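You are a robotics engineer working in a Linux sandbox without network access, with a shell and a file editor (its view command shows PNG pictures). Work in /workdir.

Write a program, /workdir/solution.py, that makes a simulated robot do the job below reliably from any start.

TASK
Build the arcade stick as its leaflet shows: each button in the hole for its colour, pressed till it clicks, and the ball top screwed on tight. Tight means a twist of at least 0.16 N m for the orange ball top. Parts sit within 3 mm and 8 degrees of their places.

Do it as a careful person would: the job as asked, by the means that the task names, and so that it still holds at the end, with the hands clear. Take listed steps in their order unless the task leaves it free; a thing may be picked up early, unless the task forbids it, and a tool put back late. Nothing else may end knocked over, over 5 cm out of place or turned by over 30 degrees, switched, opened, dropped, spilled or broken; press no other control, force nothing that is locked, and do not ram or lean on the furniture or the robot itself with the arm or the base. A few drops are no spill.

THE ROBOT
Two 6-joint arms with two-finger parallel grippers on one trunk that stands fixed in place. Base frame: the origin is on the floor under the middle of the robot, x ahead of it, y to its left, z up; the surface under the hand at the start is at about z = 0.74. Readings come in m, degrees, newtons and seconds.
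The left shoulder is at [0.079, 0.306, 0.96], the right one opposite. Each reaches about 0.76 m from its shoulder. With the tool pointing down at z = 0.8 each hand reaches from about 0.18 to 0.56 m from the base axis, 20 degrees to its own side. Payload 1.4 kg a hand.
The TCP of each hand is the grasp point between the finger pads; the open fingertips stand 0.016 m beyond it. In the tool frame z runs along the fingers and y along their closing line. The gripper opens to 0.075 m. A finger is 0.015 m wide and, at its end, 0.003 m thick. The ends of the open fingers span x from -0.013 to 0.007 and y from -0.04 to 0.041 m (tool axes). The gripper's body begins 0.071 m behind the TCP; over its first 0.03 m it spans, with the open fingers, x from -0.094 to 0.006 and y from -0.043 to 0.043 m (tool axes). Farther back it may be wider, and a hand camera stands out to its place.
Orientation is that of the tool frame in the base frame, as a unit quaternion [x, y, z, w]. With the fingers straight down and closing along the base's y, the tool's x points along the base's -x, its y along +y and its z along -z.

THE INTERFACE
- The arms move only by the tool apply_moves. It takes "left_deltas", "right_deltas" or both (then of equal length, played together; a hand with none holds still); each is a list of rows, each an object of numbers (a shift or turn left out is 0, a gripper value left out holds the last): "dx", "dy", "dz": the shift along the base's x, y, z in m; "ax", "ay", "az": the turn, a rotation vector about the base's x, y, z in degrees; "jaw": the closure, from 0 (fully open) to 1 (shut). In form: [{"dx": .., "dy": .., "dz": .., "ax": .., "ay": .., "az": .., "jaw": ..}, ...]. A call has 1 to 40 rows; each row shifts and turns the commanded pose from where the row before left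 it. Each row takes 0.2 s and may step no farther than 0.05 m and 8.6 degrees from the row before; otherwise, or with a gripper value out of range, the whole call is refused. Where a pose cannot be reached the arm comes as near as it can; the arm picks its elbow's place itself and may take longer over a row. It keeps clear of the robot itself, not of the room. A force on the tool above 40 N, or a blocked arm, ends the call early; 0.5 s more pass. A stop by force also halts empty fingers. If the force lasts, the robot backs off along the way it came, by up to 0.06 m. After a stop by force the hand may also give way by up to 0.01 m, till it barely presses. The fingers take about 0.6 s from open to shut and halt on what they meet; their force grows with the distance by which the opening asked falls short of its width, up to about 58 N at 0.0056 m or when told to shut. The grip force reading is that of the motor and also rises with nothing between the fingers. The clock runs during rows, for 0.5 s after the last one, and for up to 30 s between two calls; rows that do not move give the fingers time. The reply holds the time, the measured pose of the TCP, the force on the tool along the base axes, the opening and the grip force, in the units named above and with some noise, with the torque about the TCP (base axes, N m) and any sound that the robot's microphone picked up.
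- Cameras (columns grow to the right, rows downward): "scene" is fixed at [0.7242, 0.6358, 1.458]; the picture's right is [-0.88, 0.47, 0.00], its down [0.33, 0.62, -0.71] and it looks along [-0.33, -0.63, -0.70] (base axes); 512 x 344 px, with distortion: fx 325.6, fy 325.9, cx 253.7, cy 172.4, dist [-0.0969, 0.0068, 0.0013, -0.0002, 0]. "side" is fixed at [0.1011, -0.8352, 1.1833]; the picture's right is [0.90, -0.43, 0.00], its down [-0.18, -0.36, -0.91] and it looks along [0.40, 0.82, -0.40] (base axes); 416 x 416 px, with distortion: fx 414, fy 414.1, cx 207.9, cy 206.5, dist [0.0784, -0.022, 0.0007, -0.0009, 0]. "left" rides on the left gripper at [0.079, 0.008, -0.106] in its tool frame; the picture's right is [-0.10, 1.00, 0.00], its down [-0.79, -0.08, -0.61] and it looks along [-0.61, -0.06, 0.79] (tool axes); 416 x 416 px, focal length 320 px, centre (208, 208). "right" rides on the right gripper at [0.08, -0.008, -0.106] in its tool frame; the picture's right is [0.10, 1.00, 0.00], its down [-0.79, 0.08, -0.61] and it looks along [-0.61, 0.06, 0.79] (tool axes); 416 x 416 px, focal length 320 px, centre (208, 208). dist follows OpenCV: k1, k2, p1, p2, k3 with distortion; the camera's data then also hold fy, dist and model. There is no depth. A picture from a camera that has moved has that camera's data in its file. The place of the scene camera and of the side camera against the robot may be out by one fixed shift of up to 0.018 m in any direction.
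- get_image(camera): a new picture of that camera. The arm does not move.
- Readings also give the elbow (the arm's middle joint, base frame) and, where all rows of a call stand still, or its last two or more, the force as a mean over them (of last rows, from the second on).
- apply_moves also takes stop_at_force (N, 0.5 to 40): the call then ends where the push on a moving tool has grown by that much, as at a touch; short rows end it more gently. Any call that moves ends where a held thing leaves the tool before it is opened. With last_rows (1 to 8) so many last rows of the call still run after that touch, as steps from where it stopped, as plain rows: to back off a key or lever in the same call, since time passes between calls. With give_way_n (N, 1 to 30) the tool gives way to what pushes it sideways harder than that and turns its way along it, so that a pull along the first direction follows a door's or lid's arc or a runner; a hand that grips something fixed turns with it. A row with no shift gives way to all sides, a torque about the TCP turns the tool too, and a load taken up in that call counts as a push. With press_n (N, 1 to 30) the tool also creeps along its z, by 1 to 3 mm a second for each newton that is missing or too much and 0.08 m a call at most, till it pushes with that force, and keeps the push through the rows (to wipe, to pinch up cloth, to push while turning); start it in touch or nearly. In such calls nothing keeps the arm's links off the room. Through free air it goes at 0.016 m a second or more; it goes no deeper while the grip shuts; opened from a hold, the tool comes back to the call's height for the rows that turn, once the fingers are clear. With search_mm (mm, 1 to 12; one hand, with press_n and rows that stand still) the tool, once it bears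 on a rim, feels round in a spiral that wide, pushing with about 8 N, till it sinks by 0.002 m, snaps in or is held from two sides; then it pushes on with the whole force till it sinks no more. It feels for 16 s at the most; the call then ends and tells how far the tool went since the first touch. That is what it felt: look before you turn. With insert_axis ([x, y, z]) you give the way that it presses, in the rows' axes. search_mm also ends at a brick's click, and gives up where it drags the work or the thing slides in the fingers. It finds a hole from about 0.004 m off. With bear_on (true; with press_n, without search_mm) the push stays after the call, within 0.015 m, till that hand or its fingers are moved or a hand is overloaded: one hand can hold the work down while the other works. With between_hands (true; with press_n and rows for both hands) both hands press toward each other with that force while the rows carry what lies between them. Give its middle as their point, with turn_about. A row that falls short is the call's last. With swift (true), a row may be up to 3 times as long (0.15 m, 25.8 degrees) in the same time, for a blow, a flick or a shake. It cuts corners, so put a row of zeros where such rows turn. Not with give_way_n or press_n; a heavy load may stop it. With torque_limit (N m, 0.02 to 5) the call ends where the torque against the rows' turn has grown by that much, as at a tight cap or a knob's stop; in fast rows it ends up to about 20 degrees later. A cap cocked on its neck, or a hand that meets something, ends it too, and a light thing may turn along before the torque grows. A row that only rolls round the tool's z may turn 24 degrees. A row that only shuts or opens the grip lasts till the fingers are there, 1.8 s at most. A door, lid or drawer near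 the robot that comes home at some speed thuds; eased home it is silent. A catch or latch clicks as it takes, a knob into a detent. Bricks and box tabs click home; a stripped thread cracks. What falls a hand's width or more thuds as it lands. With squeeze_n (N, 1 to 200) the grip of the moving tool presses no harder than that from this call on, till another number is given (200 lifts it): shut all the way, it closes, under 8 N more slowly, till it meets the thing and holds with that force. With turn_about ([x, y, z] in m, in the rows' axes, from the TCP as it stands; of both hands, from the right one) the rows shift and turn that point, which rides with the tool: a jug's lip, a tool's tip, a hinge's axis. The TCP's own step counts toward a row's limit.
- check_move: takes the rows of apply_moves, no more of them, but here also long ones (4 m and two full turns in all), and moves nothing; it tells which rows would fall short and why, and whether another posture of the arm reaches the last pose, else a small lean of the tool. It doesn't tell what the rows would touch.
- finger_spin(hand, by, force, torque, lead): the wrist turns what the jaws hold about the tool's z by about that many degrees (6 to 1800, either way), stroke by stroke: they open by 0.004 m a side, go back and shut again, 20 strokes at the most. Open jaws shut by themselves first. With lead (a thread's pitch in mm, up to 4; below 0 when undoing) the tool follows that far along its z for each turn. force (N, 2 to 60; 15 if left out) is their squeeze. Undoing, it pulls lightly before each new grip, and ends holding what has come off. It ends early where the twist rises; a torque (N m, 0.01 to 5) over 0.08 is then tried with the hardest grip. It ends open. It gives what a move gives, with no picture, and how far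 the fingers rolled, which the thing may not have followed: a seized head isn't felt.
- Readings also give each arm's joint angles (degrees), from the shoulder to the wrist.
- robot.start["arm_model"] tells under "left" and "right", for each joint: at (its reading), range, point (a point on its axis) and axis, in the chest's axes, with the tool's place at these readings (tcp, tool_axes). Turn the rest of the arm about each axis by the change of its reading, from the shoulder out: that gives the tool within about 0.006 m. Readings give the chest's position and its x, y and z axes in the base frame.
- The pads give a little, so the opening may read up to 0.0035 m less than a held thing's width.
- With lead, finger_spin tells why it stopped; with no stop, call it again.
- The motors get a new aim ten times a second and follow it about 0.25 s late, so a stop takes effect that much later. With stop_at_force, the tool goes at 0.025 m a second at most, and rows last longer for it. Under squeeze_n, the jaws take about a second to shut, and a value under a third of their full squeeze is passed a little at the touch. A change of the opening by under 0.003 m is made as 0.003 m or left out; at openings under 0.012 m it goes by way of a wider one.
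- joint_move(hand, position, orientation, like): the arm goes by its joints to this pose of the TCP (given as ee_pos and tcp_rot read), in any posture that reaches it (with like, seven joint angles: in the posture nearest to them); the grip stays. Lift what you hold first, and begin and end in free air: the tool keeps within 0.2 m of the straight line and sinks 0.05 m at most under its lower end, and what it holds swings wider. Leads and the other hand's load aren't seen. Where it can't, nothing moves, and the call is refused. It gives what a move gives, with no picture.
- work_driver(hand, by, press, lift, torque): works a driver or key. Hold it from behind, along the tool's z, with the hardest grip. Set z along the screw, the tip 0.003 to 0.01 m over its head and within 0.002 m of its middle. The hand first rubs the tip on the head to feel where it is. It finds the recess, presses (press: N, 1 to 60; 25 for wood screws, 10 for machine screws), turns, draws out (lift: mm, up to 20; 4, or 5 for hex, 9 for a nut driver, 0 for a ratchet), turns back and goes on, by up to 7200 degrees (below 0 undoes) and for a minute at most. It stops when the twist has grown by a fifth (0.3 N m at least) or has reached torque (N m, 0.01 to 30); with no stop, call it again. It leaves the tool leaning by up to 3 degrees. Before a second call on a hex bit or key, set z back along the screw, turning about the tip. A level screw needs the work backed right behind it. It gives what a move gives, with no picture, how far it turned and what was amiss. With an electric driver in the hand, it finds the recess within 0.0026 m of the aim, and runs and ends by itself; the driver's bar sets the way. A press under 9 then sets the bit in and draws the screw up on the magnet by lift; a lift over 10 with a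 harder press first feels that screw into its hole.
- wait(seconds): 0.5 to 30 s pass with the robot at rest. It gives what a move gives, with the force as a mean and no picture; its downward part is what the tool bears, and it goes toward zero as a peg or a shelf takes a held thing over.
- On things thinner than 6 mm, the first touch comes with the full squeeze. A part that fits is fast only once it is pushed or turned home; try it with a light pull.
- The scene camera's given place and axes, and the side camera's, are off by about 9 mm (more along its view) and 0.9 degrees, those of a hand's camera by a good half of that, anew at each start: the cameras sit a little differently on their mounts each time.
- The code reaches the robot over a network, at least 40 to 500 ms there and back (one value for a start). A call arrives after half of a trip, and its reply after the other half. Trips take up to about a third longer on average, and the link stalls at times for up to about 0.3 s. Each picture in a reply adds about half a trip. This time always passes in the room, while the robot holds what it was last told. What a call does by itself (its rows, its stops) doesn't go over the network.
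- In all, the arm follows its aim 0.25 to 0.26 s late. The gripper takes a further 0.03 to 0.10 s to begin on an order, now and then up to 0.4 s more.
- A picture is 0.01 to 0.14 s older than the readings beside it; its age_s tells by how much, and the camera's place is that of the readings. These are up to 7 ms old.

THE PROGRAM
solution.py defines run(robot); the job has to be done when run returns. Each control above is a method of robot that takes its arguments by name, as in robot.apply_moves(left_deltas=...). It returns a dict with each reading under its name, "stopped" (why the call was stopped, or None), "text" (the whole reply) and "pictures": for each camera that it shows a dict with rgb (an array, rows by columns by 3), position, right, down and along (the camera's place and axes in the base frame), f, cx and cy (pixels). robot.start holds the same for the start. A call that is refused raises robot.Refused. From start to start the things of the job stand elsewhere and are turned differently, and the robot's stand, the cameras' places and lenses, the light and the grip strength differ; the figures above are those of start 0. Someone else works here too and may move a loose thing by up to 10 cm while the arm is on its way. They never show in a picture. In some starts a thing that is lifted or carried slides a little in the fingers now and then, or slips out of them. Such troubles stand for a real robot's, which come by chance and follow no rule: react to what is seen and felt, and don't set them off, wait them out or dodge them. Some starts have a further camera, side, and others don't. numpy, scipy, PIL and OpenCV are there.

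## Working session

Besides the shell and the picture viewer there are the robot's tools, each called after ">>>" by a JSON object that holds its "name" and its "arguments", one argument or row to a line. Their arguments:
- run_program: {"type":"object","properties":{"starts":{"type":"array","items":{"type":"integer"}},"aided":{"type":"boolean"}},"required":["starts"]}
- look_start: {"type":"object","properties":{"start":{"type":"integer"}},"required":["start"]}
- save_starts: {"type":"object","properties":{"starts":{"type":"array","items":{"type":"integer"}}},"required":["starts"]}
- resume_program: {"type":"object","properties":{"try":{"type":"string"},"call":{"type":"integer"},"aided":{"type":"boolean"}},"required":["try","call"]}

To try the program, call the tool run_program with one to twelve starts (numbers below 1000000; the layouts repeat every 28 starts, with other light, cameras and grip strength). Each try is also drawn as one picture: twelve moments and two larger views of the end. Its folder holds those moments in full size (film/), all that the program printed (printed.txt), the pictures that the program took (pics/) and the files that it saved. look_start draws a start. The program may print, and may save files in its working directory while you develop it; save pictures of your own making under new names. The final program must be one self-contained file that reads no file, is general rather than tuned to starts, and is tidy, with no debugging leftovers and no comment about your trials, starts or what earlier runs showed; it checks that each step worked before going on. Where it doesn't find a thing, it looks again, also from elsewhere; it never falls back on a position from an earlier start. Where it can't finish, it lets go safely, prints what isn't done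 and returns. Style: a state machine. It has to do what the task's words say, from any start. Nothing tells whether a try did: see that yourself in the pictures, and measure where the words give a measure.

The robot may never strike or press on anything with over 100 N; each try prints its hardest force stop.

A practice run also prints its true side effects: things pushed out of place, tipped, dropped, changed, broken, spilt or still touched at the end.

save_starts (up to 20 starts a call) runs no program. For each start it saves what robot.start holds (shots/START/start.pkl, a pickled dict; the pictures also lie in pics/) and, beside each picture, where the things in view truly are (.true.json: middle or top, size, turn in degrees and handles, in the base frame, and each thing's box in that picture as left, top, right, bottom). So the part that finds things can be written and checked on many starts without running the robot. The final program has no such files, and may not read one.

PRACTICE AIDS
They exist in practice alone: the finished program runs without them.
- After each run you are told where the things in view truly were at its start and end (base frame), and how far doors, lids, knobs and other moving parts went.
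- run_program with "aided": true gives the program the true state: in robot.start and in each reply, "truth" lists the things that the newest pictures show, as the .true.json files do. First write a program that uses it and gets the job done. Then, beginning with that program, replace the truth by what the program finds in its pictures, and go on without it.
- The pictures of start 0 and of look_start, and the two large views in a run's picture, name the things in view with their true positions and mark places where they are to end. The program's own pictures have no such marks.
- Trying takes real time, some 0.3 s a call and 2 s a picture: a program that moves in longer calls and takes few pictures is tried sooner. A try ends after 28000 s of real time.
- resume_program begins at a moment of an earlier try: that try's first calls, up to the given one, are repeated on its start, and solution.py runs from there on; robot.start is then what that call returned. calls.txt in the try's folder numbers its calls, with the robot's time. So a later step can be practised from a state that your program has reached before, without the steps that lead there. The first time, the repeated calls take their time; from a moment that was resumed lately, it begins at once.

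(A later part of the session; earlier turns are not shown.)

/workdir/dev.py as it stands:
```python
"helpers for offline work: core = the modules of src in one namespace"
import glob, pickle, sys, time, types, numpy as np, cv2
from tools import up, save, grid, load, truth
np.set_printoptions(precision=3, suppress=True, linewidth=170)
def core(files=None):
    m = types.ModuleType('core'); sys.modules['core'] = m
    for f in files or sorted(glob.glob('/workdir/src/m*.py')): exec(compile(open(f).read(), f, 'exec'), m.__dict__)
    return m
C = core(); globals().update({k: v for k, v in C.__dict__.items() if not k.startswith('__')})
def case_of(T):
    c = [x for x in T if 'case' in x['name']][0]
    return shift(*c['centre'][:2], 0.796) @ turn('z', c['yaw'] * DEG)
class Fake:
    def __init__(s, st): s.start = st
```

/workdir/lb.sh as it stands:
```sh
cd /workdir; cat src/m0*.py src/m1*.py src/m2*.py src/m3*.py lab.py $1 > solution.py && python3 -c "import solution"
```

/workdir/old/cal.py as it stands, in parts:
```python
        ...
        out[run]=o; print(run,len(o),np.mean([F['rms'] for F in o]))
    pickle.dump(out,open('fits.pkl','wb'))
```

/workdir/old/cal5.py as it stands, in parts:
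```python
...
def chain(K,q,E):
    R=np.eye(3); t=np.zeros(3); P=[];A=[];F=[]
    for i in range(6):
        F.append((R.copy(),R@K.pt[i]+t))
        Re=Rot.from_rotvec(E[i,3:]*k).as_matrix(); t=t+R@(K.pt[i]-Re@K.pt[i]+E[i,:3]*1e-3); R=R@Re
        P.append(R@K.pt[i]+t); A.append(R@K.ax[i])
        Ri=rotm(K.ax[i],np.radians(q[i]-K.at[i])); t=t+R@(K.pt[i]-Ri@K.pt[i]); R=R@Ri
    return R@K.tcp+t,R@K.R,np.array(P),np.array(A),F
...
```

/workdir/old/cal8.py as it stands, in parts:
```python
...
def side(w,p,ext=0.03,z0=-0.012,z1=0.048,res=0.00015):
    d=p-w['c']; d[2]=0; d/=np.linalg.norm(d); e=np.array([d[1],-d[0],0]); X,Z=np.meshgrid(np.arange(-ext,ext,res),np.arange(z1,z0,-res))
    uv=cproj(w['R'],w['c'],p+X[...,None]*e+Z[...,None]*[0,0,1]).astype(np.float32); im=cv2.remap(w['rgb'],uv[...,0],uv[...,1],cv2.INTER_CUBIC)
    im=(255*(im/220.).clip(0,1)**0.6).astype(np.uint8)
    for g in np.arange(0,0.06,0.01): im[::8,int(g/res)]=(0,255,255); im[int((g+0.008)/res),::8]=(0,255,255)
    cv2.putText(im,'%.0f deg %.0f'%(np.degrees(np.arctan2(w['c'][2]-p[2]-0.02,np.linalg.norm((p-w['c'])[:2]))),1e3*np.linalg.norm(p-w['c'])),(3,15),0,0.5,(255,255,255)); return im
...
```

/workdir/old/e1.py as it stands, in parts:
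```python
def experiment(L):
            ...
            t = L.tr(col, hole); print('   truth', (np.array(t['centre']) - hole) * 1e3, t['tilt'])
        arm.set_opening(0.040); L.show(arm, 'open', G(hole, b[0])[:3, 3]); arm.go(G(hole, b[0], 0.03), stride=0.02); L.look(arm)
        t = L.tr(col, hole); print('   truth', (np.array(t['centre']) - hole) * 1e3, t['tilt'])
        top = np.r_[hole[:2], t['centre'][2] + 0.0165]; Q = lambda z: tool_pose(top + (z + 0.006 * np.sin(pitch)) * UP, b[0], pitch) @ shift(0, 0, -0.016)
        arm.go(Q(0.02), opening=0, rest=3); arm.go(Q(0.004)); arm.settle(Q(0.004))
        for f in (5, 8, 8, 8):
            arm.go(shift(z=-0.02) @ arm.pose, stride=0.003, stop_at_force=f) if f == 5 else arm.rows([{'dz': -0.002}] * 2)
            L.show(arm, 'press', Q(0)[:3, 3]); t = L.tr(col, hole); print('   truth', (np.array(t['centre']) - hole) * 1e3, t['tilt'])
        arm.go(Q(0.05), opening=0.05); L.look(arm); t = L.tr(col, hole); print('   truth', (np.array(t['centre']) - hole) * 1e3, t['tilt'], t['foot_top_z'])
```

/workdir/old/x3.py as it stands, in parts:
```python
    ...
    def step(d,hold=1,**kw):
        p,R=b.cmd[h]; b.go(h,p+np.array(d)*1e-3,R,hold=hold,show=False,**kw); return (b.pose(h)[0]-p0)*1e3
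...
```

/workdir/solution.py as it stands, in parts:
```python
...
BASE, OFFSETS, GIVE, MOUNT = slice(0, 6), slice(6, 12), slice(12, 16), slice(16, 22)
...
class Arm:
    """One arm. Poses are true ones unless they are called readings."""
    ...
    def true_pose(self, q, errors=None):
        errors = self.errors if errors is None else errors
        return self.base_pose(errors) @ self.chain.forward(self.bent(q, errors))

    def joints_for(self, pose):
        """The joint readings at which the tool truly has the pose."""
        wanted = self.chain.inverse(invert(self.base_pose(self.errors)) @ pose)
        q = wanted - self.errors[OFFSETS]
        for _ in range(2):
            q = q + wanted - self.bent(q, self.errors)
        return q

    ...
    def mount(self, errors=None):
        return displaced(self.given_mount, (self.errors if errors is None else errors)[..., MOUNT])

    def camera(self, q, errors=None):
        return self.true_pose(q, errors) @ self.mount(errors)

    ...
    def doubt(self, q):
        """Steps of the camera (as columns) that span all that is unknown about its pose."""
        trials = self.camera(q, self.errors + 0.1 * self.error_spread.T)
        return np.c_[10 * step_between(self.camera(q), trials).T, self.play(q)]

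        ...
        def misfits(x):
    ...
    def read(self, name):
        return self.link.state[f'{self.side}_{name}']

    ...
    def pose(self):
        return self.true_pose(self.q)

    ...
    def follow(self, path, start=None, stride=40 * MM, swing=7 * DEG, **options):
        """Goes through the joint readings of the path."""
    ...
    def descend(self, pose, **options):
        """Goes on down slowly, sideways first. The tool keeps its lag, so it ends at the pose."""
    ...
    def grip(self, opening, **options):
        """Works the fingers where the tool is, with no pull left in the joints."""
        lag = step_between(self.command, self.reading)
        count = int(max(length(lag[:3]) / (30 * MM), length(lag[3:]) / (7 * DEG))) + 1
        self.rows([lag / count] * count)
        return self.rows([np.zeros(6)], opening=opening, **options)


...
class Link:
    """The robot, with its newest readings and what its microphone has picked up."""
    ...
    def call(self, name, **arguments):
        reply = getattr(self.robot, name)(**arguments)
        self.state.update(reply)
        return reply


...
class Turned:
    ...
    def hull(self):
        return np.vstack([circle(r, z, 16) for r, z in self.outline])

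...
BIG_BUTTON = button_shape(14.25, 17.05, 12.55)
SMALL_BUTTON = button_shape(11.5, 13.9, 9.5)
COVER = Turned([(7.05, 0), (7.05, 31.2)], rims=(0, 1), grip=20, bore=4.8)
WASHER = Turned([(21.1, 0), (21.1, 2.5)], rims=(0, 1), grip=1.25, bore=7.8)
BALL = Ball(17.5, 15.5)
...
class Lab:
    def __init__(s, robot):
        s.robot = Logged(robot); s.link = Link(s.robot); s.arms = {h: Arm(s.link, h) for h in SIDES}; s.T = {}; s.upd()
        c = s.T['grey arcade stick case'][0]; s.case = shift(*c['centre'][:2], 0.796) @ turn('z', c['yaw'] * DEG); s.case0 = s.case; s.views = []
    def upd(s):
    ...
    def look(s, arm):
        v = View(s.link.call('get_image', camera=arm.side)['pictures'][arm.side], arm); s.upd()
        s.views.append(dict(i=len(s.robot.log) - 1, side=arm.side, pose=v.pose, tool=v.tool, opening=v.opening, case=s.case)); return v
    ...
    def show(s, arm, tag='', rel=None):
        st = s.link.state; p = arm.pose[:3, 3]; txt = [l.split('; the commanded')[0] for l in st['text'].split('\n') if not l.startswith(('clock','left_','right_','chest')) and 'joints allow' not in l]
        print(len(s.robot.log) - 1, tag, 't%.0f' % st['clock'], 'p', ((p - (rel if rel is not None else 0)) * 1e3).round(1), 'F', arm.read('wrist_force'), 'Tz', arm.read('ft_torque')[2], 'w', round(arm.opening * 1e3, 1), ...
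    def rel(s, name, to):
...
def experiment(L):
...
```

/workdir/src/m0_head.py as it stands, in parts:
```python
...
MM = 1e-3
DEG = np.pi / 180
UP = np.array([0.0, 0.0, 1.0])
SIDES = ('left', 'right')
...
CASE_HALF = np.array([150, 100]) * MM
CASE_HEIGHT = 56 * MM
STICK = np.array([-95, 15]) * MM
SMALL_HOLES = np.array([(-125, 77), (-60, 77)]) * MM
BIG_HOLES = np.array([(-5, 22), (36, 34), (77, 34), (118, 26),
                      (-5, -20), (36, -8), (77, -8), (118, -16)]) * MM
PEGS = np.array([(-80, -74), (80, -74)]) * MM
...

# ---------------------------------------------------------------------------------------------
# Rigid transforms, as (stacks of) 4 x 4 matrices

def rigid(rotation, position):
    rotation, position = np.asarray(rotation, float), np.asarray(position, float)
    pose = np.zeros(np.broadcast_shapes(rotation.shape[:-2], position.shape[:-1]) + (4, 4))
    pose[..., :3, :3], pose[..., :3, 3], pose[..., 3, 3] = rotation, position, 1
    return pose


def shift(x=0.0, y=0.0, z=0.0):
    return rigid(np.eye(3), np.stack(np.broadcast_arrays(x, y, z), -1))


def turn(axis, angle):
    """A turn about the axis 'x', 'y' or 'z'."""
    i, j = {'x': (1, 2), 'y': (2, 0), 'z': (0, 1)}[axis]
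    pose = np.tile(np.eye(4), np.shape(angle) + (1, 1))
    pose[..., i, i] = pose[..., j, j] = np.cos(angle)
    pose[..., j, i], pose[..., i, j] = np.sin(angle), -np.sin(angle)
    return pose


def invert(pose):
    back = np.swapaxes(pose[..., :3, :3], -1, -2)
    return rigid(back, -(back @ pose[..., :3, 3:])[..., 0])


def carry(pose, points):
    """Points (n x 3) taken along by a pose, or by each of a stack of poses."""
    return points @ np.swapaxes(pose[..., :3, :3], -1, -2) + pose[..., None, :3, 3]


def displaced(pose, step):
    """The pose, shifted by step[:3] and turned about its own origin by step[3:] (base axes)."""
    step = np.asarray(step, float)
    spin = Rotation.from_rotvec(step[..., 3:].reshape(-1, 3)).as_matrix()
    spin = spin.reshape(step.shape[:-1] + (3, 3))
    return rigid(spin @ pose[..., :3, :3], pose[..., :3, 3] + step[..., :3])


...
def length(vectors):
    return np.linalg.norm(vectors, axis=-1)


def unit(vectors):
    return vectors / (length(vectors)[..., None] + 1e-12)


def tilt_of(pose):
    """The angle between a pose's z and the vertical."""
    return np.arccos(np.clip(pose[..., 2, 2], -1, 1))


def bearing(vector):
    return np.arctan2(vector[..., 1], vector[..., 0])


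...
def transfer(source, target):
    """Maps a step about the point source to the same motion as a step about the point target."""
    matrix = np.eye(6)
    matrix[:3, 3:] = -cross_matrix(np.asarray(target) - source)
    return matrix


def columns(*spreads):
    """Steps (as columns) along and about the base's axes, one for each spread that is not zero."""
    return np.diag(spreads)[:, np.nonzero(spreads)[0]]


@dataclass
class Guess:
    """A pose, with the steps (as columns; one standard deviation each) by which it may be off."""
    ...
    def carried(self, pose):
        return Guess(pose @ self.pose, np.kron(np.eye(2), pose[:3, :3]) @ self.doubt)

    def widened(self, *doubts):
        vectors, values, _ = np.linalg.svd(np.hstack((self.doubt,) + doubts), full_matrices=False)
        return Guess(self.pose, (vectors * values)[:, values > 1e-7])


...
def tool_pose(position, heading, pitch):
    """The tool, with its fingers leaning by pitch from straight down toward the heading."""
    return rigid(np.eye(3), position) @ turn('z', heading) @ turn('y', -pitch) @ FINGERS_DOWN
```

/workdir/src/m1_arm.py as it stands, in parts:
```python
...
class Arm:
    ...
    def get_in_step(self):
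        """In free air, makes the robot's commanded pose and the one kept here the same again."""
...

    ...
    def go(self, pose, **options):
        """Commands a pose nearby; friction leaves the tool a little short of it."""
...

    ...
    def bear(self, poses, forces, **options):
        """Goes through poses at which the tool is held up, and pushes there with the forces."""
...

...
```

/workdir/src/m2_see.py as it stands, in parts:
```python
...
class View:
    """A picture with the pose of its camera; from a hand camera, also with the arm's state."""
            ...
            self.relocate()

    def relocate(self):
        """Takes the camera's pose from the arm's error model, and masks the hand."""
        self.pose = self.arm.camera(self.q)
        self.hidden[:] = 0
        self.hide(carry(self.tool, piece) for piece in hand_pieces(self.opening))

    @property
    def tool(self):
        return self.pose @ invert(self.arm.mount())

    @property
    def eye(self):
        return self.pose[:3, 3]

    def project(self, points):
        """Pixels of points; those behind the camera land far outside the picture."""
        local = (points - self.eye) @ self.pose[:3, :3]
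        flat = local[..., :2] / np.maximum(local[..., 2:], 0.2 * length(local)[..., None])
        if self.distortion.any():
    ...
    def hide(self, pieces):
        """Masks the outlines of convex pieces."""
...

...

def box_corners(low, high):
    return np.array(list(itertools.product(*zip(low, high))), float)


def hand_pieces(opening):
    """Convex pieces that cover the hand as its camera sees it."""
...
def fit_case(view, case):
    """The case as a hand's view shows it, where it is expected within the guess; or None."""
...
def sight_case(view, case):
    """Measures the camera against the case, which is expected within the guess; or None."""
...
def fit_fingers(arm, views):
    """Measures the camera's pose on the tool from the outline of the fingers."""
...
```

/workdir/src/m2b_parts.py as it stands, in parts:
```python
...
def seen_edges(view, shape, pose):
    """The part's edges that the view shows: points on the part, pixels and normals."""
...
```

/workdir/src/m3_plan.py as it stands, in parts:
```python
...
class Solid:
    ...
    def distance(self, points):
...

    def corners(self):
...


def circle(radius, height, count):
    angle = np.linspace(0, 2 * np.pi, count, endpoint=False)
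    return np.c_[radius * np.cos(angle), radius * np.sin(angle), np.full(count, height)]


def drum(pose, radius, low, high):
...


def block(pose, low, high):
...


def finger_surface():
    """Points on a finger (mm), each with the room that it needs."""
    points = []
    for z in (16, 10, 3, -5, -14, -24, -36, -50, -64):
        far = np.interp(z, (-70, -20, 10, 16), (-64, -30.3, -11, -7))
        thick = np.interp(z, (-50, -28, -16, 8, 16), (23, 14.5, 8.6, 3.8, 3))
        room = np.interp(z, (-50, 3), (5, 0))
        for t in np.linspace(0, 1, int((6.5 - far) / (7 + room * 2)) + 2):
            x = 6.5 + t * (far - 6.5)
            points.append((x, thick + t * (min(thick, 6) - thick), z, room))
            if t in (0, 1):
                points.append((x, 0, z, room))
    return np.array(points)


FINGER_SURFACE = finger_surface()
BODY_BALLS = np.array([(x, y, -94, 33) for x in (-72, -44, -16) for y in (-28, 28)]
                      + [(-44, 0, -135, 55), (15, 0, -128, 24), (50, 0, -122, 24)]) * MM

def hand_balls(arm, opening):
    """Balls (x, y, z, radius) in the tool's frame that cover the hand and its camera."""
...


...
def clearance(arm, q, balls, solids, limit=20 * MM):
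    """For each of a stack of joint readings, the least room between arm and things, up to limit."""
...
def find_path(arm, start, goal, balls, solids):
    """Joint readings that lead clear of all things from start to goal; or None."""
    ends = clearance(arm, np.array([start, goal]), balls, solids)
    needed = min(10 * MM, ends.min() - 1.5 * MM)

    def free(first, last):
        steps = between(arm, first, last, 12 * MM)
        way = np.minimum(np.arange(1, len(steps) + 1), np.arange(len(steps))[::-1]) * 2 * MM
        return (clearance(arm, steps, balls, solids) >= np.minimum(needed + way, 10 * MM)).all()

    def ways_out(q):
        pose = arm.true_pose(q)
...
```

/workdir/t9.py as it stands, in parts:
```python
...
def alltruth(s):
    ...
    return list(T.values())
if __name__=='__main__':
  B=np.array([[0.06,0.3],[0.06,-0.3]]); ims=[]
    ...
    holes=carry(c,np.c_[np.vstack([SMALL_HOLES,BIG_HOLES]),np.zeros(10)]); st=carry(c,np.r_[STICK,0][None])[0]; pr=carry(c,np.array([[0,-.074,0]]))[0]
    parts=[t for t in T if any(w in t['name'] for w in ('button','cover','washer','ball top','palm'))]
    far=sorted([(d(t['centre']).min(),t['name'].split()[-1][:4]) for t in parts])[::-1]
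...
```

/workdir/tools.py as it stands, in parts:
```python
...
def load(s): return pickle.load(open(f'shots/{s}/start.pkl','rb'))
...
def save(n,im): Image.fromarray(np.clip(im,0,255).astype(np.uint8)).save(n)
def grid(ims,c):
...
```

```bash
cd /workdir && python3 - <<'E'
p='src/m3_plan.py'; s=open(p).read()
# solids go ahead of the shapes
a=s.index("@dataclass\nclass Solid"); b=s.index("def finger_surface")
solid=s[a:b].replace('''    @property
    def bound(self):
        return float(length(np.array(self.half)))

''','')
s=s[:a]+s[b:]
h=open('src/m0_head.py').read().rstrip('\n')+'\n\n\n'+solid.replace('''def circle(''','''def box_corners(low, high):
    return np.array(list(itertools.product(*zip(low, high))), float)


def circle(''')
open('src/m0_head.py','w').write(h)
t=open('src/m2_see.py').read().replace('''def box_corners(low, high):
    return np.array(list(itertools.product(*zip(low, high))), float)


''',''); open('src/m2_see.py','w').write(t)
s=s.replace("needed = min(10 * MM, ends.min() - 1.5 * MM)","needed = ends.min() - 1.5 * MM")
s=s.replace("np.minimum(needed + way, 10 * MM)).all()","np.minimum(needed + way, 18 * MM)).all()")
s=s.rstrip('\n')+'''


# ---------------------------------------------------------------------------------------------
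# Choosing how to move a part

HOVER = 50 * MM
TRANSFER_COST = 5.0


def way_up(tool):
    """The direction in which the hand comes to a loose part and leaves with it."""
    return unit(UP - tool[..., :3, 2])


def holding_costs(arm, shape, pose, solids, straight=False):
    """For each grasp, what speaks against holding a part so at this pose, and the tool's pose.

    The hand has to come from above: straight down, or else along way_up.
    """
    tools = (pose @ shape.likes)[:, None] @ shape.grasps
    costs = np.full(tools.shape[:2], np.inf)
    index = np.array(np.nonzero(tools[..., 2, 2] < -np.cos(63 * DEG)))
    chosen = tools[tuple(index)]
    rises = (UP if straight else way_up(chosen)) * np.array([0, 0.4, 1])[:, None, None] * HOVER
    q = arm.joints_for(rigid(np.eye(3), rises) @ chosen)
    slack = arm.slack(q).min(0)
    index, chosen, q, slack = (np.compress(slack > DEG, values, axis) for values, axis in
                               ((index, 1), (chosen, 0), (q, 1), (slack, 0)))
    if len(chosen):
        balls = hand_balls(arm, shape.width + FINGER_ROOM)
        room = clearance(arm, q.reshape(-1, 6), balls, solids, 12 * MM).reshape(3, -1).min(0)
        lean = np.pi - tilt_of(chosen)
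        costs[tuple(index)] = (
            3 * np.maximum(1 - slack / (8 * DEG), 0) ** 2 + 8 * (1 - room / (12 * MM)) ** 2
            + (lean / (40 * DEG)) ** 2 + ((q[0, :, 4] - np.pi / 2) / (45 * DEG)) ** 2
            + (q[0, :, 5] / (100 * DEG)) ** 2 + np.where(room < -0.5 * MM, np.inf, 0))
    best = costs.argmin(0), np.arange(len(shape.grasps))
    return costs[best], tools[best]


@dataclass
class Transfer:
    """One arm takes a part with the tool at one pose and brings it to another."""
    arm: Arm
    take: np.ndarray
    bring: np.ndarray
    final: bool


def plan_transfer(arms, step, part, seat, spots, solids):
    """The first transfer on the cheapest way from where the part is to its seat; or None.

    The way may lead over spots: poses at which the part is set down and taken anew.
    """
    shape = step.shape

    def options(pose, straight=False):
        costs, tools = zip(*(holding_costs(arm, shape, pose, solids, straight) for arm in arms))
        return np.concatenate(costs), np.concatenate(tools)

    taking, takes = options(part)
    onward, brings = options(seat, straight=True)
    grasping = np.tile(shape.grasp_costs, len(arms))
    onward = onward + grasping + step.care * ((np.pi - tilt_of(brings)) / (30 * DEG)) ** 2
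    final = np.ones(len(onward), bool)
    if (taking + onward).min() > onward.min() + TRANSFER_COST + 2 and len(spots):
        resting, tools = map(np.array, zip(*(options(spot) for spot in spots)))
        for _ in range(3):
            remaining = (resting + onward).min(1)
            by_spot = resting + grasping + TRANSFER_COST + remaining[:, None]
            best = by_spot.argmin(0), np.arange(len(onward))
            better = by_spot[best] < onward
            onward[better], brings[better] = by_spot[best][better], tools[best][better]
            final[better] = False
    k = (taking + onward).argmin()
    if np.isinf(taking[k] + onward[k]):
        return None
    return Transfer(arms[k // len(shape.grasps)], takes[k], brings[k], final[k])

'''
s=s.replace('''FINGER_SURFACE = finger_surface()
''','''FINGER_SURFACE = finger_surface()
FINGER_ROOM = 12 * MM      # by which the fingers open wider than a part
''')
open(p,'w').write(s)
E
cat > src/m4_bench.py <<'E'

# ---------------------------------------------------------------------------------------------
# The job, and what is known about the things on the table

@dataclass
class Step:
    """A step of the leaflet. Heights are those of the part's foot above the case's top."""
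    name: str
    shape: Shape
    place: np.ndarray
    home: float
    rims: tuple            # the heights at which the part has to slip into or over something
    release: float         # the height at which it is let go
    care: float            # how much a leaning tool is to be avoided

    def seat(self, case, height=None):
        return case @ shift(*self.place, self.home if height is None else height)


def button_step(colour, shape, place):
    return Step(f'{colour} button', shape, place, -21 * MM, (0.0,), -8 * MM, 1.0)


SHAFT_TIP, SHAFT_SHOULDER = 42 * MM, 32 * MM
STEPS = (
    [button_step(*step) for step in zip(('white', 'purple'), [SMALL_BUTTON] * 2, SMALL_HOLES)]
    + [button_step(colour, BIG_BUTTON, place) for colour, place in zip(
        ('red', 'yellow', 'green', 'blue', 'green', 'blue', 'red', 'yellow'), BIG_HOLES)]
    + [Step('shaft cover', COVER, STICK, 0.0, (SHAFT_TIP, SHAFT_SHOULDER), 12 * MM, 4.0),
       Step('dust washer', WASHER, STICK, 0.0, (COVER.height,), 12 * MM, 4.0),
       Step('ball top', BALL, STICK, SHAFT_SHOULDER, (SHAFT_TIP,), 36 * MM, 4.0),
       Step('palm rest', REST, PEGS.mean(0), 0.0, (6 * MM,), 0.0, 2.0)])


@dataclass(eq=False)
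class Part:
    name: str
    shape: Shape
    guess: Guess


class Bench:
    """The case, the parts fitted to it, the loose parts and whatever else is in the way."""

    def __init__(self):
        self.case, self.fitted, self.loose, self.others = None, [], [], []

    def on_case(self):
        """Solids of what stands on the case."""
        solids = [drum(self.case @ shift(*STICK), 4.5 * MM, 0, SHAFT_TIP)]
        solids += [drum(self.case @ shift(*peg), 4 * MM, 0, 8 * MM) for peg in PEGS]
        return solids + [solid for step in self.fitted
                         for solid in step.shape.solids(step.seat(self.case))]

    def solids(self, without=None):
        solids = [block(self.case, np.r_[-CASE_HALF, -CASE_HEIGHT], np.r_[CASE_HALF, 0])]
        solids += [solid for part in self.loose if part is not without
                   for solid in part.shape.solids(part.guess.pose)]
        return solids + self.on_case() + self.others

E
cat > src/m5_hand.py <<'E'

# ---------------------------------------------------------------------------------------------
# What a hand can do

class Setback(Exception):
    """Something did not go as planned."""


HARDEST = 200          # N; asks for the gripper's full force
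STILL = np.zeros(6)
FEELING = 1.5          # N; the push with which a part feels its way in


class Hand:
    """An arm at work on the bench. The part that it holds has its guess in the tool's frame."""

    def __init__(self, arm, bench):
        self.arm, self.bench = arm, bench
        self.part = None

    # -- getting about

    def look(self):
        reply = self.arm.link.call('get_image', camera=self.arm.side)
        return View(reply['pictures'][self.arm.side], self.arm)

    def balls(self, opening=None):
        balls = hand_balls(self.arm, max(self.arm.opening, opening or 0))
        if self.part:
            points = carry(self.part.guess.pose, self.part.shape.hull())
            balls = np.vstack([balls, np.c_[points, np.zeros(len(points))]])
        return balls

    def expect(self, stopped):
        if stopped:
            raise Setback(f'the {self.arm.side} arm {stopped}')

    def travel(self, pose, opening=None):
        arm = self.arm
        arm.get_in_step()
        path = find_path(arm, arm.q, arm.joints_for(pose), self.balls(opening), self.bench.solids())
        if path is None:
            raise Setback(f'the {arm.side} arm finds no free way')
        self.expect(arm.follow(path, opening=opening))

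    def rise(self, direction, height=HOVER):
        """Lifts the tool, as far as the arm reaches."""
        arm = self.arm
        q = arm.joints_for(rigid(np.eye(3), np.linspace(0, height, 6)[:, None] * direction) @ arm.pose)
        self.expect(arm.follow(q[:max(np.cumprod(arm.slack(q) > 0).sum(), 2)]))

    def park(self):
        heading = (50 if self.arm.side == 'left' else -50) * DEG
        place = self.arm.chain.base + [0.26 * np.cos(heading), 0.26 * np.sin(heading), 1.0]
        self.travel(tool_pose(place, heading, 0))

    # -- taking and leaving parts

    def watch(self, part, moved):
        """Measures a loose part anew, after the camera has moved by so much."""
        drift = 0.3 * MM + 0.005 * moved
        fit = fit_part(self.look(), part.shape, part.guess.widened(columns(*[drift] * 3, 0, 0, 0)))
        if fit.score < 0.4 or fit.surprise > 5:
            raise Setback(f'the {part.name} is not where it was seen')
        part.guess = fit

    def take(self, part, tool):
        arm, shape = self.arm, part.shape
        grasp, up = invert(part.guess.pose) @ tool, way_up(tool)
        self.travel(shift(*up * HOVER) @ tool, shape.width + FINGER_ROOM)
        blur = transfer(arm.camera(arm.q)[:3, 3], part.guess.pose[:3, 3]) @ arm.doubt(arm.q)
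        part.guess = part.guess.widened(blur * [[1], [1], [1], [0], [0], [0]])
        self.watch(part, 0)
        for height in (18 * MM, 0, 0):
            target, before = shift(*up * height) @ part.guess.pose @ grasp, arm.pose
            miss = length(target[:3, 3] - before[:3, 3])
            if miss > 2 * MM:
                self.expect(arm.descend(target))
                self.watch(part, miss)
        self.expect(arm.grip(0, squeeze_n=HARDEST))
        self.bench.loose.remove(part)
        if not -5 * MM < arm.opening - shape.width < 2 * MM:
            arm.grip(shape.width + FINGER_ROOM)
            self.rise(up)
            raise Setback(f'the fingers have missed the {part.name}')
        inside = part.guess.carried(invert(arm.pose))
        inside.pose[1, 3] -= carry(inside.pose, shape.middle[None])[0, 1]
        inside.doubt[1] = 0
        self.part = Part(part.name, shape, inside)
        self.loosen(0.6 * MM, DEG)
        self.rise(up)

    def loosen(self, slide, tilt):
        """Allows for the held part having slid between the pads and turned about their line."""
        guess = self.part.guess
        pivot = transfer(carry(guess.pose, self.part.shape.middle[None])[0], guess.pose[:3, 3])
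        self.part.guess = guess.widened(columns(slide, 0.3 * MM, slide, 0, 0, 0),
                                        pivot @ columns(0, 0, 0, 0.5 * DEG, tilt, 0.5 * DEG))

    def held_in(self, view):
        """The held part as the view shows it."""
        part = self.part
        if self.arm.opening < part.shape.width - 6 * MM:
            raise Setback(f'the {part.name} has slipped out')
        fit = fit_part(view, part.shape, part.guess.carried(view.tool))
        if fit.score < 0.4 or fit.surprise > 3.5:
            self.loosen(3 * MM, 10 * DEG)
            fit = fit_part(view, part.shape, part.guess.carried(view.tool), draws=120)
            if fit.score < 0.35:
                raise Setback(f'the {part.name} cannot be made out in the fingers')
            part.guess = fit.carried(invert(view.tool))
            self.loosen(0.3 * MM, DEG)
        return fit

    def let_go(self, up):
        self.expect(self.arm.grip(self.part.shape.width + FINGER_ROOM))
        self.part = None
        self.rise(up)

    # -- fitting parts

    def aim(self, step):
        """Looks at the held part and the case. Returns the part's pose in the tool's frame, and
        the case's pose as this arm has to take it here."""
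        view = self.look()
        held = self.held_in(view)
        view.hide([carry(held.seen, step.shape.hull())]
                  + [solid.corners() for solid in self.bench.on_case()])
        case = fit_case(view, Guess(self.bench.case, columns(MM, MM, 0, 0, 0, 0.3 * DEG)))
        if case.sought > 30 and case.share < 0.5:
            raise Setback('the case is not where it was seen')
        return invert(view.tool) @ held.pose, case.pose

    def seating(self, step, inside, case):
        """The tool's pose, as a function of the part's height, with the part above its seat."""
        likes = step.seat(case, 0) @ step.shape.likes
        now = self.arm.pose @ inside
        seat = likes[(likes[:, :3, :3] * now[:3, :3]).sum((1, 2)).argmax()]
        if step.shape is not REST:
            seat = seat @ turn('z', bearing((invert(seat) @ now)[:3, 0]))
        return lambda height: shift(z=height) @ seat @ invert(inside)

    def feel_in(self, tool_at, rim):
        """Lowers the part on to a rim and, if need be, rubs it round on it. True once it is past."""
        arm = self.arm
        at_rim = tool_at(rim)

        def past():
            return arm.pose[2, 3] < at_rim[2, 3] - 3 * MM

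        self.expect(arm.descend(tool_at(rim - MM)))
        self.expect(arm.bear(np.tile(at_rim, (4, 1, 1)), -np.linspace(0.4, 1, 4)[:, None] * FEELING * UP))
        for widest in (4 * MM, 6 * MM):
            if past():
                break
            rows = np.arange(1, 41)
            spiral = widest * np.sin(rows * np.pi / 40) * np.exp(2j * np.pi * rows / 7)
            self.expect(arm.bear(shift(spiral.real, spiral.imag) @ at_rim, -FEELING * UP))
        return past()

E
cat > lab.py <<'E'

import pickle, time
np.set_printoptions(precision=2, suppress=True, linewidth=170)
mm = lambda d: (np.array(d) * 1e3).round(1)
class Logged:
    def __init__(s, robot): s.r = robot; s.start = robot.start; s.Refused = robot.Refused; s.log = [('start', None, robot.start)]
    def __getattr__(s, n):
        def f(**k):
            r = getattr(s.r, n)(**k); s.log.append((n, k, r)); return r
        return f
    def dump(s): pickle.dump(s.log, open('log.pkl', 'wb'))
def name_of(t):
    n = t['name']
    return n.replace('small ', '').replace('arcade ', '') if 'button' in n else next((k for k in ('shaft cover', 'dust washer', 'ball top', 'palm rest') if k in n), None)
SHAPE_OF = {st.name: st.shape for st in STEPS}
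FITS = []
_fit_part = fit_part
def fit_part(view, shape, guess, draws=30):
    f = _fit_part(view, shape, guess, draws)
    FITS.append(dict(i=len(LAB.robot.log) - 1, pose=view.pose, tool=view.tool, opening=view.opening, name=next(k for k, v in SHAPE_OF.items() if v is shape), guess=(guess.pose, guess.doubt), fit=f.pose, seen=f.seen, score=f.score, surprise=f.surprise)); return f
class Lab:
    def __init__(s, robot):
        global LAB; LAB = s
        s.robot = Logged(robot); s.link = Link(s.robot); s.arms = {h: Arm(s.link, h) for h in SIDES}; s.bench = Bench(); s.hands = {h: Hand(a, s.bench) for h, a in s.arms.items()}
        s.T = {}; s.upd(); c = s.T['grey arcade stick case'][0]; s.bench.case = shift(*c['centre'][:2], 0.796) @ turn('z', c['yaw'] * DEG)
        s.bench.others = [block(np.eye(4), (-0.2, -0.4, 0.7), (0.16, 0.4, 0.77))]
        for t in s.link.state['truth']:
            n = name_of(t)
            if n: s.bench.loose.append(Part(n, SHAPE_OF[n], s.guess(t)))
    def guess(s, t):
        sh = SHAPE_OF[name_of(t)]
        return Guess(shift(*t['centre'][:2], t['foot_top_z'][0]) @ turn('z', t['yaw'] * DEG), columns(2 * MM, 2 * MM, 0.3 * MM, 0, 0, DEG * (sh is REST)))
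    def upd(s):
        d = {}
        for t in s.link.state['truth']: d.setdefault(t['name'], []).append(t)
        s.T.update(d)
    def tr(s, name, near):
        s.upd(); L = [t for v in s.T.values() for t in v if name_of(t) == name]
        return min(L, key=lambda t: length(np.array(t['centre'][:2]) - near[:2]))
    def pic(s, c): s.link.call('get_image', camera=c); s.upd()
    def calibrate(s, hand, n=7):
        arm = hand.arm; B = s.bench; case0 = B.case
        rng = np.random.default_rng(0); N = 1500; mid = carry(B.case, np.array([[0.0, 0.015, 0]]))[0]
        az = bearing(mid - arm.chain.base)
        P = tool_pose(np.zeros(3), az + rng.uniform(-80, 80, N) * DEG, rng.uniform(-25, 35, N) * DEG) @ turn('x', rng.uniform(-15, 15, N) * DEG)
        cam = P @ arm.mount(); aim = unit(cam[:, :3, 2] - 0.3 * cam[:, :3, 1])
        P[:, :3, 3] = mid + rng.normal(size=(N, 3)) * [.04, .04, 0] - aim * rng.uniform(0.2, 0.3, (N, 1)) - cam[:, :3, 3]
        q = arm.joints_for(P); q = q[arm.slack(q) > 4 * DEG]; q = q[clearance(arm, q, hand_balls(arm, 0.075), B.solids(), 0.04) > 0.035]
        ch = [q[length(q - q.mean(0)).argmin()]]
        while len(ch) < n: ch.append(q[np.min([length((q - c) * [3, 2, 2, 1, 1.5, 0.7]) for c in ch], 0).argmax()])
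        V = []; sp = np.r_[1e-5, 1e-5, 1e-6, 1e-6, 1e-6, 1 * DEG if not hasattr(s, 'once') else 1e-5]; s.once = 1
        for c in ch:
            hand.travel(arm.true_pose(c), 0.075); v = hand.look(); V.append(v); g = sight_case(v, Guess(B.case, np.diag(sp)))
            if g: arm.sightings.append(g); B.case = arm.calibrate(case0, sp)
        arm.finger_fit = fit_fingers(arm, V); B.case = arm.calibrate(case0, sp)
        print('cal', arm.side, arm.misfits.round(1), (arm.errors[OFFSETS] / DEG).round(1))
    def n(s): return len(s.robot.log) - 1
    def show(s, arm, tag=''):
        st = s.link.state; txt = [l.split('; the commanded')[0] for l in st['text'].split('\n') if not l.startswith(('clock','left_','right_','chest')) and 'joints allow' not in l]
        print(s.n(), tag, 'p', mm(arm.pose[:3, 3]), 'F', arm.read('wrist_force'), 'Tz', arm.read('ft_torque')[2], 'w', round(arm.opening * 1e3, 1), arm.read('grip_force'), '|', ' '.join(txt)[:260])
    def rel(s, step):
        to = step.seat(s.bench.case, 0)[:3, 3]; t = s.tr(step.name, to); d = (np.array(t['centre']) - to - step.shape.height / 2 * UP) * 1e3
        return 'truth %s %d' % (d.round(), t['tilt'])
    def dump(s): s.robot.dump(); pickle.dump(FITS, open('fits.pkl', 'wb'))
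def run(robot):
    L = Lab(robot)
    try: experiment(L)
    finally: L.dump()
E
echo 'cd /workdir; cat src/m[0-5]*.py lab.py $1 > solution.py && python3 -c "import solution"' > lb.sh
cat > t11.py <<'E'
from dev import *
from t9 import alltruth
def name_of(t):
    n = t['name']
    return n.replace('small ', '').replace('arcade ', '') if 'button' in n else next((k for k in ('shaft cover', 'dust washer', 'ball top', 'palm rest') if k in n), None)
SH = {st.name: st.shape for st in STEPS}
def bench_of(s):
    T=alltruth(s); B=Bench(); B.case=case_of(T); B.others=[block(np.eye(4), (-0.2, -0.37, 0.7), (0.15, 0.37, 0.76))]
    for t in T:
        n=name_of(t)
        if n:
            sh=SH[n]; P=shift(*t['centre'])@turn('z',t['yaw']*DEG)@turn('y',t['tilt']*DEG)@shift(z=-sh.height/2)
            B.loose.append(Part(n,sh,Guess(sh.resting(P,0.754 if sh is WASHER else 0.74),columns(MM,MM,0,0,0,0))))
            if sh is WASHER: B.others.append(block(shift(*t['centre'][:2],0.74)@turn('z',t['yaw']*DEG)@shift(0,-0.028),(-.062,-.056,0),(.062,.056,.005)))
    return B
def desc(tool): 
    return '%2.0f'%((np.pi-tilt_of(tool))/DEG)
if __name__=='__main__':
  for s in map(int,sys.argv[1:]):
    B=bench_of(s); link=Link(Fake(load(s))); arms=[Arm(link,h) for h in SIDES]; o=[]; t0=time.time()
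    for st in STEPS:
        part=next(p for p in B.loose if p.name==st.name); txt=''
        for k in range(4):
            S=B.solids(part)
            g=np.array([(x,y,0.74) for x in np.arange(0.22,0.62,0.05) for y in np.arange(-0.3,0.7,0.05)]); g=g[np.min([x.distance(g+0.01*UP) for x in S],0)>(0.05 if st.shape is not REST else 0.12)]
            g=g[np.argsort(length(g-B.case[:3,3]))[:30]]
            spots=list(rigid(np.eye(3),g))
            if st.shape is REST: spots=[x@turn('z',a) for x in spots[:12] for a in np.arange(0,180,20)*DEG]
            tr=plan_transfer(arms,st,part.guess.pose,st.seat(B.case,st.release),spots,S)
            if tr is None: txt+='NONE(%.3f)'%min(length((part.guess.pose[:3,3]-a.chain.base)[:2]) for a in arms); break
            txt+=tr.arm.side[0].upper()+desc(tr.take).strip()
            if tr.final: break
            part.guess=Guess(tr.bring@invert(tr.take)@part.guess.pose,part.guess.doubt)
        o.append(txt); B.loose.remove(part); B.fitted.append(st)
    print(s,' '.join(o),'%.0fs'%(time.time()-t0),flush=True)
E
python3 t11.py 0 7 9 14 19 21
```

```text
0 L35 NONE(0.707) R0 L45 R0 R0 R5 R20 R0 R20 L40 L25 L35 L20 15s
7 R40 R45 R0 R0 R10 R0 L0 R30 R0 L35 L45L10 L20 NONE(0.622) L0 32s
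9 R40 R35 R20 R20 NONE(0.713) R40 L30 R5 R0 R0 L25 L25 NONE(0.671) L15 19s
14 R25 R20 R0 R15 R25 NONE(0.598) R0 R20 R10 R25 L30 L20 R5 L15 33s
19 R15 L15 R30 R35 R45 R50 L35 R30 R40 R45 L35 L45 L20 R30 17s
21 L10 L0 L0 L0 L0 L0 L0 L0 L15 L0 L0 L0 NONE(0.340) L5 28s
```

```bash
cd /workdir && cat > e7.py <<'E'
def experiment(L):
    B = L.bench; H = L.hands['left']; arm = H.arm; L.hands['right'].park(); L.calibrate(H)
    # size of the camera's collider
    for pitch in (62, 75):
        T = lambda z: tool_pose([0.06 + 0.66 * np.cos(0.3), 0.3 + 0.66 * np.sin(0.3) * 0.0 + 0.0, 0.74 + z], 0.0, pitch * DEG) @ np.eye(4)
        T = lambda z: tool_pose([0.70, 0.28, 0.74 + z], 0.0, pitch * DEG)
        z0 = 0.04 - (T(0) @ arm.mount())[2, 3] + 0.74; H.travel(T(z0 + 0.02)); arm.descend(T(z0))
        for k in range(9):
            arm.rows([[0, 0, -0.002, 0, 0, 0]] * 2 + [np.zeros(6)] * 2); print(pitch, mm(arm.camera(arm.q)[2, 3] - 0.74), mm(arm.pose[2, 3] - 0.74), L.link.state['left_mean force'])
        H.rise(UP, 0.08)
    H.travel(tool_pose([0.35, 0.1, 0.95], -1.2, 0)); R = L.hands['right']
    R.travel(tool_pose([0.40, -0.12, 1.0], 0.9, 45 * DEG)); R.look()
    H.travel(tool_pose([0.42, 0.13, 0.97], 0, 0)); R.look(); R.park()
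    rng = np.random.default_rng(0)
    def fetch(step):
        part = min((p for p in B.loose if p.name == step.name), key=lambda p: length(p.guess.pose[:3, 3] - arm.chain.base))
        tr = plan_transfer([arm], step, part.guess.pose, step.seat(B.case, step.release), [], B.solids(part))
        H.take(part, tr.take); g = invert(tr.bring) @ step.seat(B.case, step.release)
        print(L.n(), step.name, 'lean %.0f' % (180 - tilt_of(tr.take) / DEG), 'w', mm(arm.opening), 'inside', mm(carry(H.part.guess.pose, step.shape.middle[None])[0]), [round(f['score'], 2) for f in FITS[-3:]])
        return tr
    def trials(step, tr, offs):
        top = step.rims[0]
        for k, r in enumerate(offs):
            H.travel(shift(z=top + 0.025 - step.release) @ tr.bring); arm.descend(shift(z=top + 0.012 - step.release) @ tr.bring)
            inside, case = H.aim(step); off = r * MM * np.exp(1j * rng.uniform(0, 6.3)); at = H.seating(step, inside, shift(off.real, off.imag) @ case)
            o = '%d off %s s%.2f/%.1f' % (L.n(), mm([off.real, off.imag]), FITS[-1]['score'], FITS[-1]['surprise'])
            for rim in step.rims:
                n = L.n(); ok = H.feel_in(at, rim); d = (arm.pose @ inside)[:3, 3] - step.seat(case, 0)[:3, 3]
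                o += ' | %s calls %d %s' % (ok, L.n() - n, mm(d))
                if not ok: break
            H.look(); print(o, L.rel(step))
            if k < len(offs) - 1: arm.go(at(top + 0.015), stride=0.004)
        return at
    st = STEPS[3]; tr = fetch(st); at = trials(st, tr, [0, 0, 0, 1, 1, 2, 2, 2, 3, 3, 4, 0]); arm.descend(at(st.release)); H.let_go(UP); B.fitted.append(st)
    st = STEPS[10]; tr = fetch(st); at = trials(st, tr, [0, 0, 0, 1, 2, 2, 3, 3, 0]); arm.descend(at(st.release)); H.let_go(UP); B.fitted.append(st); H.look(); print(L.rel(st))
    st = STEPS[11]; tr = fetch(st); at = trials(st, tr, [0, 0, 0, 1, 1, 2, 2, 3, 3, 0]); arm.descend(at(st.release)); H.let_go(UP); B.fitted.append(st); H.look(); print(L.rel(st))
    st = STEPS[13]; tr = fetch(st); at = trials(st, tr, [0, 0, 1, 2, 3, 0]); H.let_go(UP); H.look(); print(L.rel(st))
E
sh lb.sh e7.py
```

```text
(no output)
```

>>> {"name": "run_program", "arguments": {
  "starts": [0],
  "aided": true
}}

```text
start 0: the program crashed; ended at 152 s after 67 calls; force stops 0; side effects: stick button7 is still touched; picture: runs/015_start0/film.png
truly, at the start (base frame, m): grey arcade stick case middle [0.509, -0.104, 0.789], turned -93.0 degrees; black shaft cover middle [0.661, 0.073, 0.755], turned -107.0 degrees; white dust washer middle [0.583, 0.175, 0.755], turned -90.0 degrees; wooden palm rest middle [0.439, 0.281, 0.748], turned -1.0 degrees; red arcade button middle [0.356, -0.301, 0.756], turned 46.0 degrees; yellow arcade button middle [0.593, 0.372, 0.756], turned -7.0 degrees; green arcade button middle [0.417, -0.379, 0.756], turned -136.0 degrees; blue arcade button middle [0.417, -0.476, 0.756], turned 83.0 degrees; green arcade button middle [0.295, 0.099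, 0.756], turned -25.0 degrees; blue arcade button middle [0.604, -0.377, 0.756], turned -157.0 degrees; red arcade button middle [0.512, -0.377, 0.756], turned -20.0 degrees; yellow arcade button middle [0.398, 0.125, 0.756], turned -175.0 degrees; small white arcade button middle [0.344, -0.201, 0.756], turned 179.0 degrees; small purple arcade button middle [0.748, 0.136, 0.756], turned -99.0 degrees; orange ball top middle [0.664, 0.144, 0.756], turned -2.0 degrees; black pickup middle [0.43, -0.54, 0.757], turned -90.0 degrees
truly, at the end (base frame, m): grey arcade stick case middle [0.509, -0.104, 0.789], turned -93.0 degrees; black shaft cover middle [0.661, 0.073, 0.755], turned -107.0 degrees; white dust washer middle [0.583, 0.175, 0.755], turned -90.0 degrees; wooden palm rest middle [0.466, 0.28, 0.748], turned -1.0 degrees; red arcade button middle [0.356, -0.301, 0.756], turned 46.0 degrees; yellow arcade button middle [0.593, 0.372, 0.756], turned -7.0 degrees; green arcade button middle [0.417, -0.379, 0.756], turned -136.0 degrees; blue arcade button middle [0.417, -0.476, 0.756], turned 83.0 degrees; green arcade button middle [0.295, 0.099, 0.756], turned -25.0 degrees; blue arcade button middle [0.604, -0.377, 0.756], turned -157.0 degrees; red arcade button middle [0.512, -0.377, 0.756], turned -20.0 degrees; yellow arcade button middle [0.54, -0.143, 0.829], turned 177.0 degrees; small white arcade button middle [0.344, -0.201, 0.756], turned 179.0 degrees; small purple arcade button middle [0.748, 0.136, 0.756], turned -99.0 degrees; orange ball top middle [0.664, 0.144, 0.756], turned -2.0 degrees; arcade stick leaflet middle [0.779, -0.175, 0.873], turned -93.0 degrees
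cal left [1.4 1.1 1.2 1.6 1.1 1.9 1.3 1.4] [-0.1  0.1 -0.2  1.7 -0.8 -4.1]
62 37.2 60.2 [-0.34, 0.07, 0.95]
62 33.0 55.6 [-0.53, 0.13, 0.37]
62 28.2 50.4 [-0.54, -0.2, 0.82]
62 26.7 48.9 [-2.06, 0.35, 3.18]
62 26.0 48.6 [-2.2, 0.11, 4.07]
62 26.3 48.9 [-2.24, -0.39, 4.93]
62 25.8 49.2 [-3.86, 0.29, 6.7]
62 25.9 49.5 [-4.51, 0.39, 7.89]
62 25.6 49.8 [-4.24, 0.29, 8.52]
75 34.1 84.5 [-0.59, -0.24, 0.55]
75 31.9 82.7 [-1.32, 0.22, 1.67]
75 31.5 83.2 [-2.33, 0.32, 2.8]
75 31.9 84.6 [-2.0, -0.04, 3.45]
75 31.7 85.7 [-1.42, 0.47, 4.03]
75 31.8 87.2 [-2.8, 0.19, 5.98]
75 32.0 90.5 [-1.04, 0.01, 5.35]
75 31.6 90.1 [-4.37, 0.64, 9.5]
75 32.4 94.4 [-1.6, 0.35, 7.18]
56 yellow button lean 45 w 32.0 inside [-0.7  0.   8.4] [0.51, 0.49, 0.42]
60 off [ 0. -0.] s0.38/0.7 | True calls 2 [-0.7  1.6 -9.1] truth [ -1.  -0. -10.] 1
Traceback (most recent call last):
  File "solution.py", line 1450, in run
    try: experiment(L)
         ~~~~~~~~~~^^^
  File "solution.py", line 1485, in experiment
    st = STEPS[3]; tr = fetch(st); at = trials(st, tr, [0, 0, 0, 1, 1, 2, 2, 2, 3, 3, 4, 0]); arm.descend(at(st.release)); H.let_go(UP); B.fitted.append(st)
                                        ~~~~~~^^^^^^^^^^^^^^^^^^^^^^^^^^^^^^^^^^^^^^^^^^^^^^
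  File "solution.py", line 1476, in trials
    inside, case = H.aim(step); off = r * MM * np.exp(1j * rng.uniform(0, 6.3)); at = H.seating(step, inside, shift(off.real, off.imag) @ case)
                   ~~~~~^^^^^^
  File "solution.py", line 1349, in aim
    held = self.held_in(view)
  File "solution.py", line 1333, in held_in
    raise Setback(f'the {part.name} cannot be made out in the fingers')
<run_path>.Setback: the yellow button cannot be made out in the fingers
```

```bash
cd /workdir && cat > lg.py <<'E'
from dev import *
def log(run): return pickle.load(open(f'/workdir/runs/{run}/log.pkl','rb'))
def extra(r):
    return [l for l in r['text'].split('\n') if not l.startswith(('clock','left_','right_','chest')) and 'joints allow' not in l]
def pics(L,idx,k=1,crop=None,cols=4,name='v/a.png',gamma=0.7):
    ims=[]
    for i in idx:
        im=list(L[i][2]['pictures'].values())[0]['rgb']
        if crop: im=im[crop[1]:crop[3],crop[0]:crop[2]]
        im=(255*(up(im,k)/255.).clip(0,1)**gamma).astype(np.uint8); cv2.putText(im,str(i),(4,16),0,0.6,(255,255,0),2); ims.append(im)
    save(name,grid(ims,cols))
SHAPE={st.name:st.shape for st in STEPS}
class FakeArm:
    def __init__(s,m): s.m=m
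    def mount(s): return s.m
def fits(run,L=None):
    L=L or log(run); F=pickle.load(open(f'/workdir/runs/{run}/fits.pkl','rb'))
    for d in F:
        v=View(list(L[d['i']][2]['pictures'].values())[0]); v.pose=d['pose']; v.opening=d['opening']; v.arm=FakeArm(invert(d['tool'])@d['pose']); v.truth=L[d['i']][2].get('truth')
        v.hide(carry(d['tool'],p) for p in hand_pieces(v.opening)); d['view']=v; d['shape']=SHAPE[d['name']]
    return F
def draw(v,shape,pose,size=300,txt='',half=None,dots=True):
    P=v.project(carry(pose,shape.hull())).clip(0,415); c=(P.min(0)+P.max(0))/2; half=half or max((P.max(0)-P.min(0)).max()*0.65,12); k=size/2/half
    M=np.array([[k,0,size/2-k*c[0]],[0,k,size/2-k*c[1]]]); im=cv2.warpAffine(v.rgb,M,(size,size),flags=cv2.INTER_CUBIC)
    im=(255*(im/max(np.percentile(im,98),1)).clip(0,1)**0.7).astype(np.uint8)
    if dots:
      for u in seen_edges(v,shape,pose)[1]: cv2.circle(im,tuple(np.rint((M@np.r_[u,1])*8).astype(int)),8,(255,0,255),-1,shift=3)
    im=np.ascontiguousarray(im[::-1,::-1]); cv2.putText(im,txt,(3,14),0,0.45,(0,255,255),1); return im
def showfits(F,size=300,cols=5,name='v/a.png'):
    save(name,grid([draw(d['view'],d['shape'],d['seen'],size,'%d s%.2f u%.1f'%(d['i'],d['score'],d['surprise'])) for d in F],cols))
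E
python3 - <<'E'
import sys; sys.path.insert(0,'/workdir')
from lg import *
L=log('015_start0'); F=fits('015_start0',L); print(len(F))
I=[i for i,(n,k,r) in enumerate(L) if n=='get_image' and k['camera']=='right']
ims=[draw(d['view'],d['shape'],d['seen'],400,'%d s%.2f u%.1f'%(d['i'],d['score'],d['surprise'])) for d in F[:6]]
ims+=[(255*(list(L[i][2]['pictures'].values())[0]['rgb'][::-1,::-1]/255.)**0.5)[:400,:400] for i in I]
save('v/a.png',grid(ims,4))
E
```

```text
7
```

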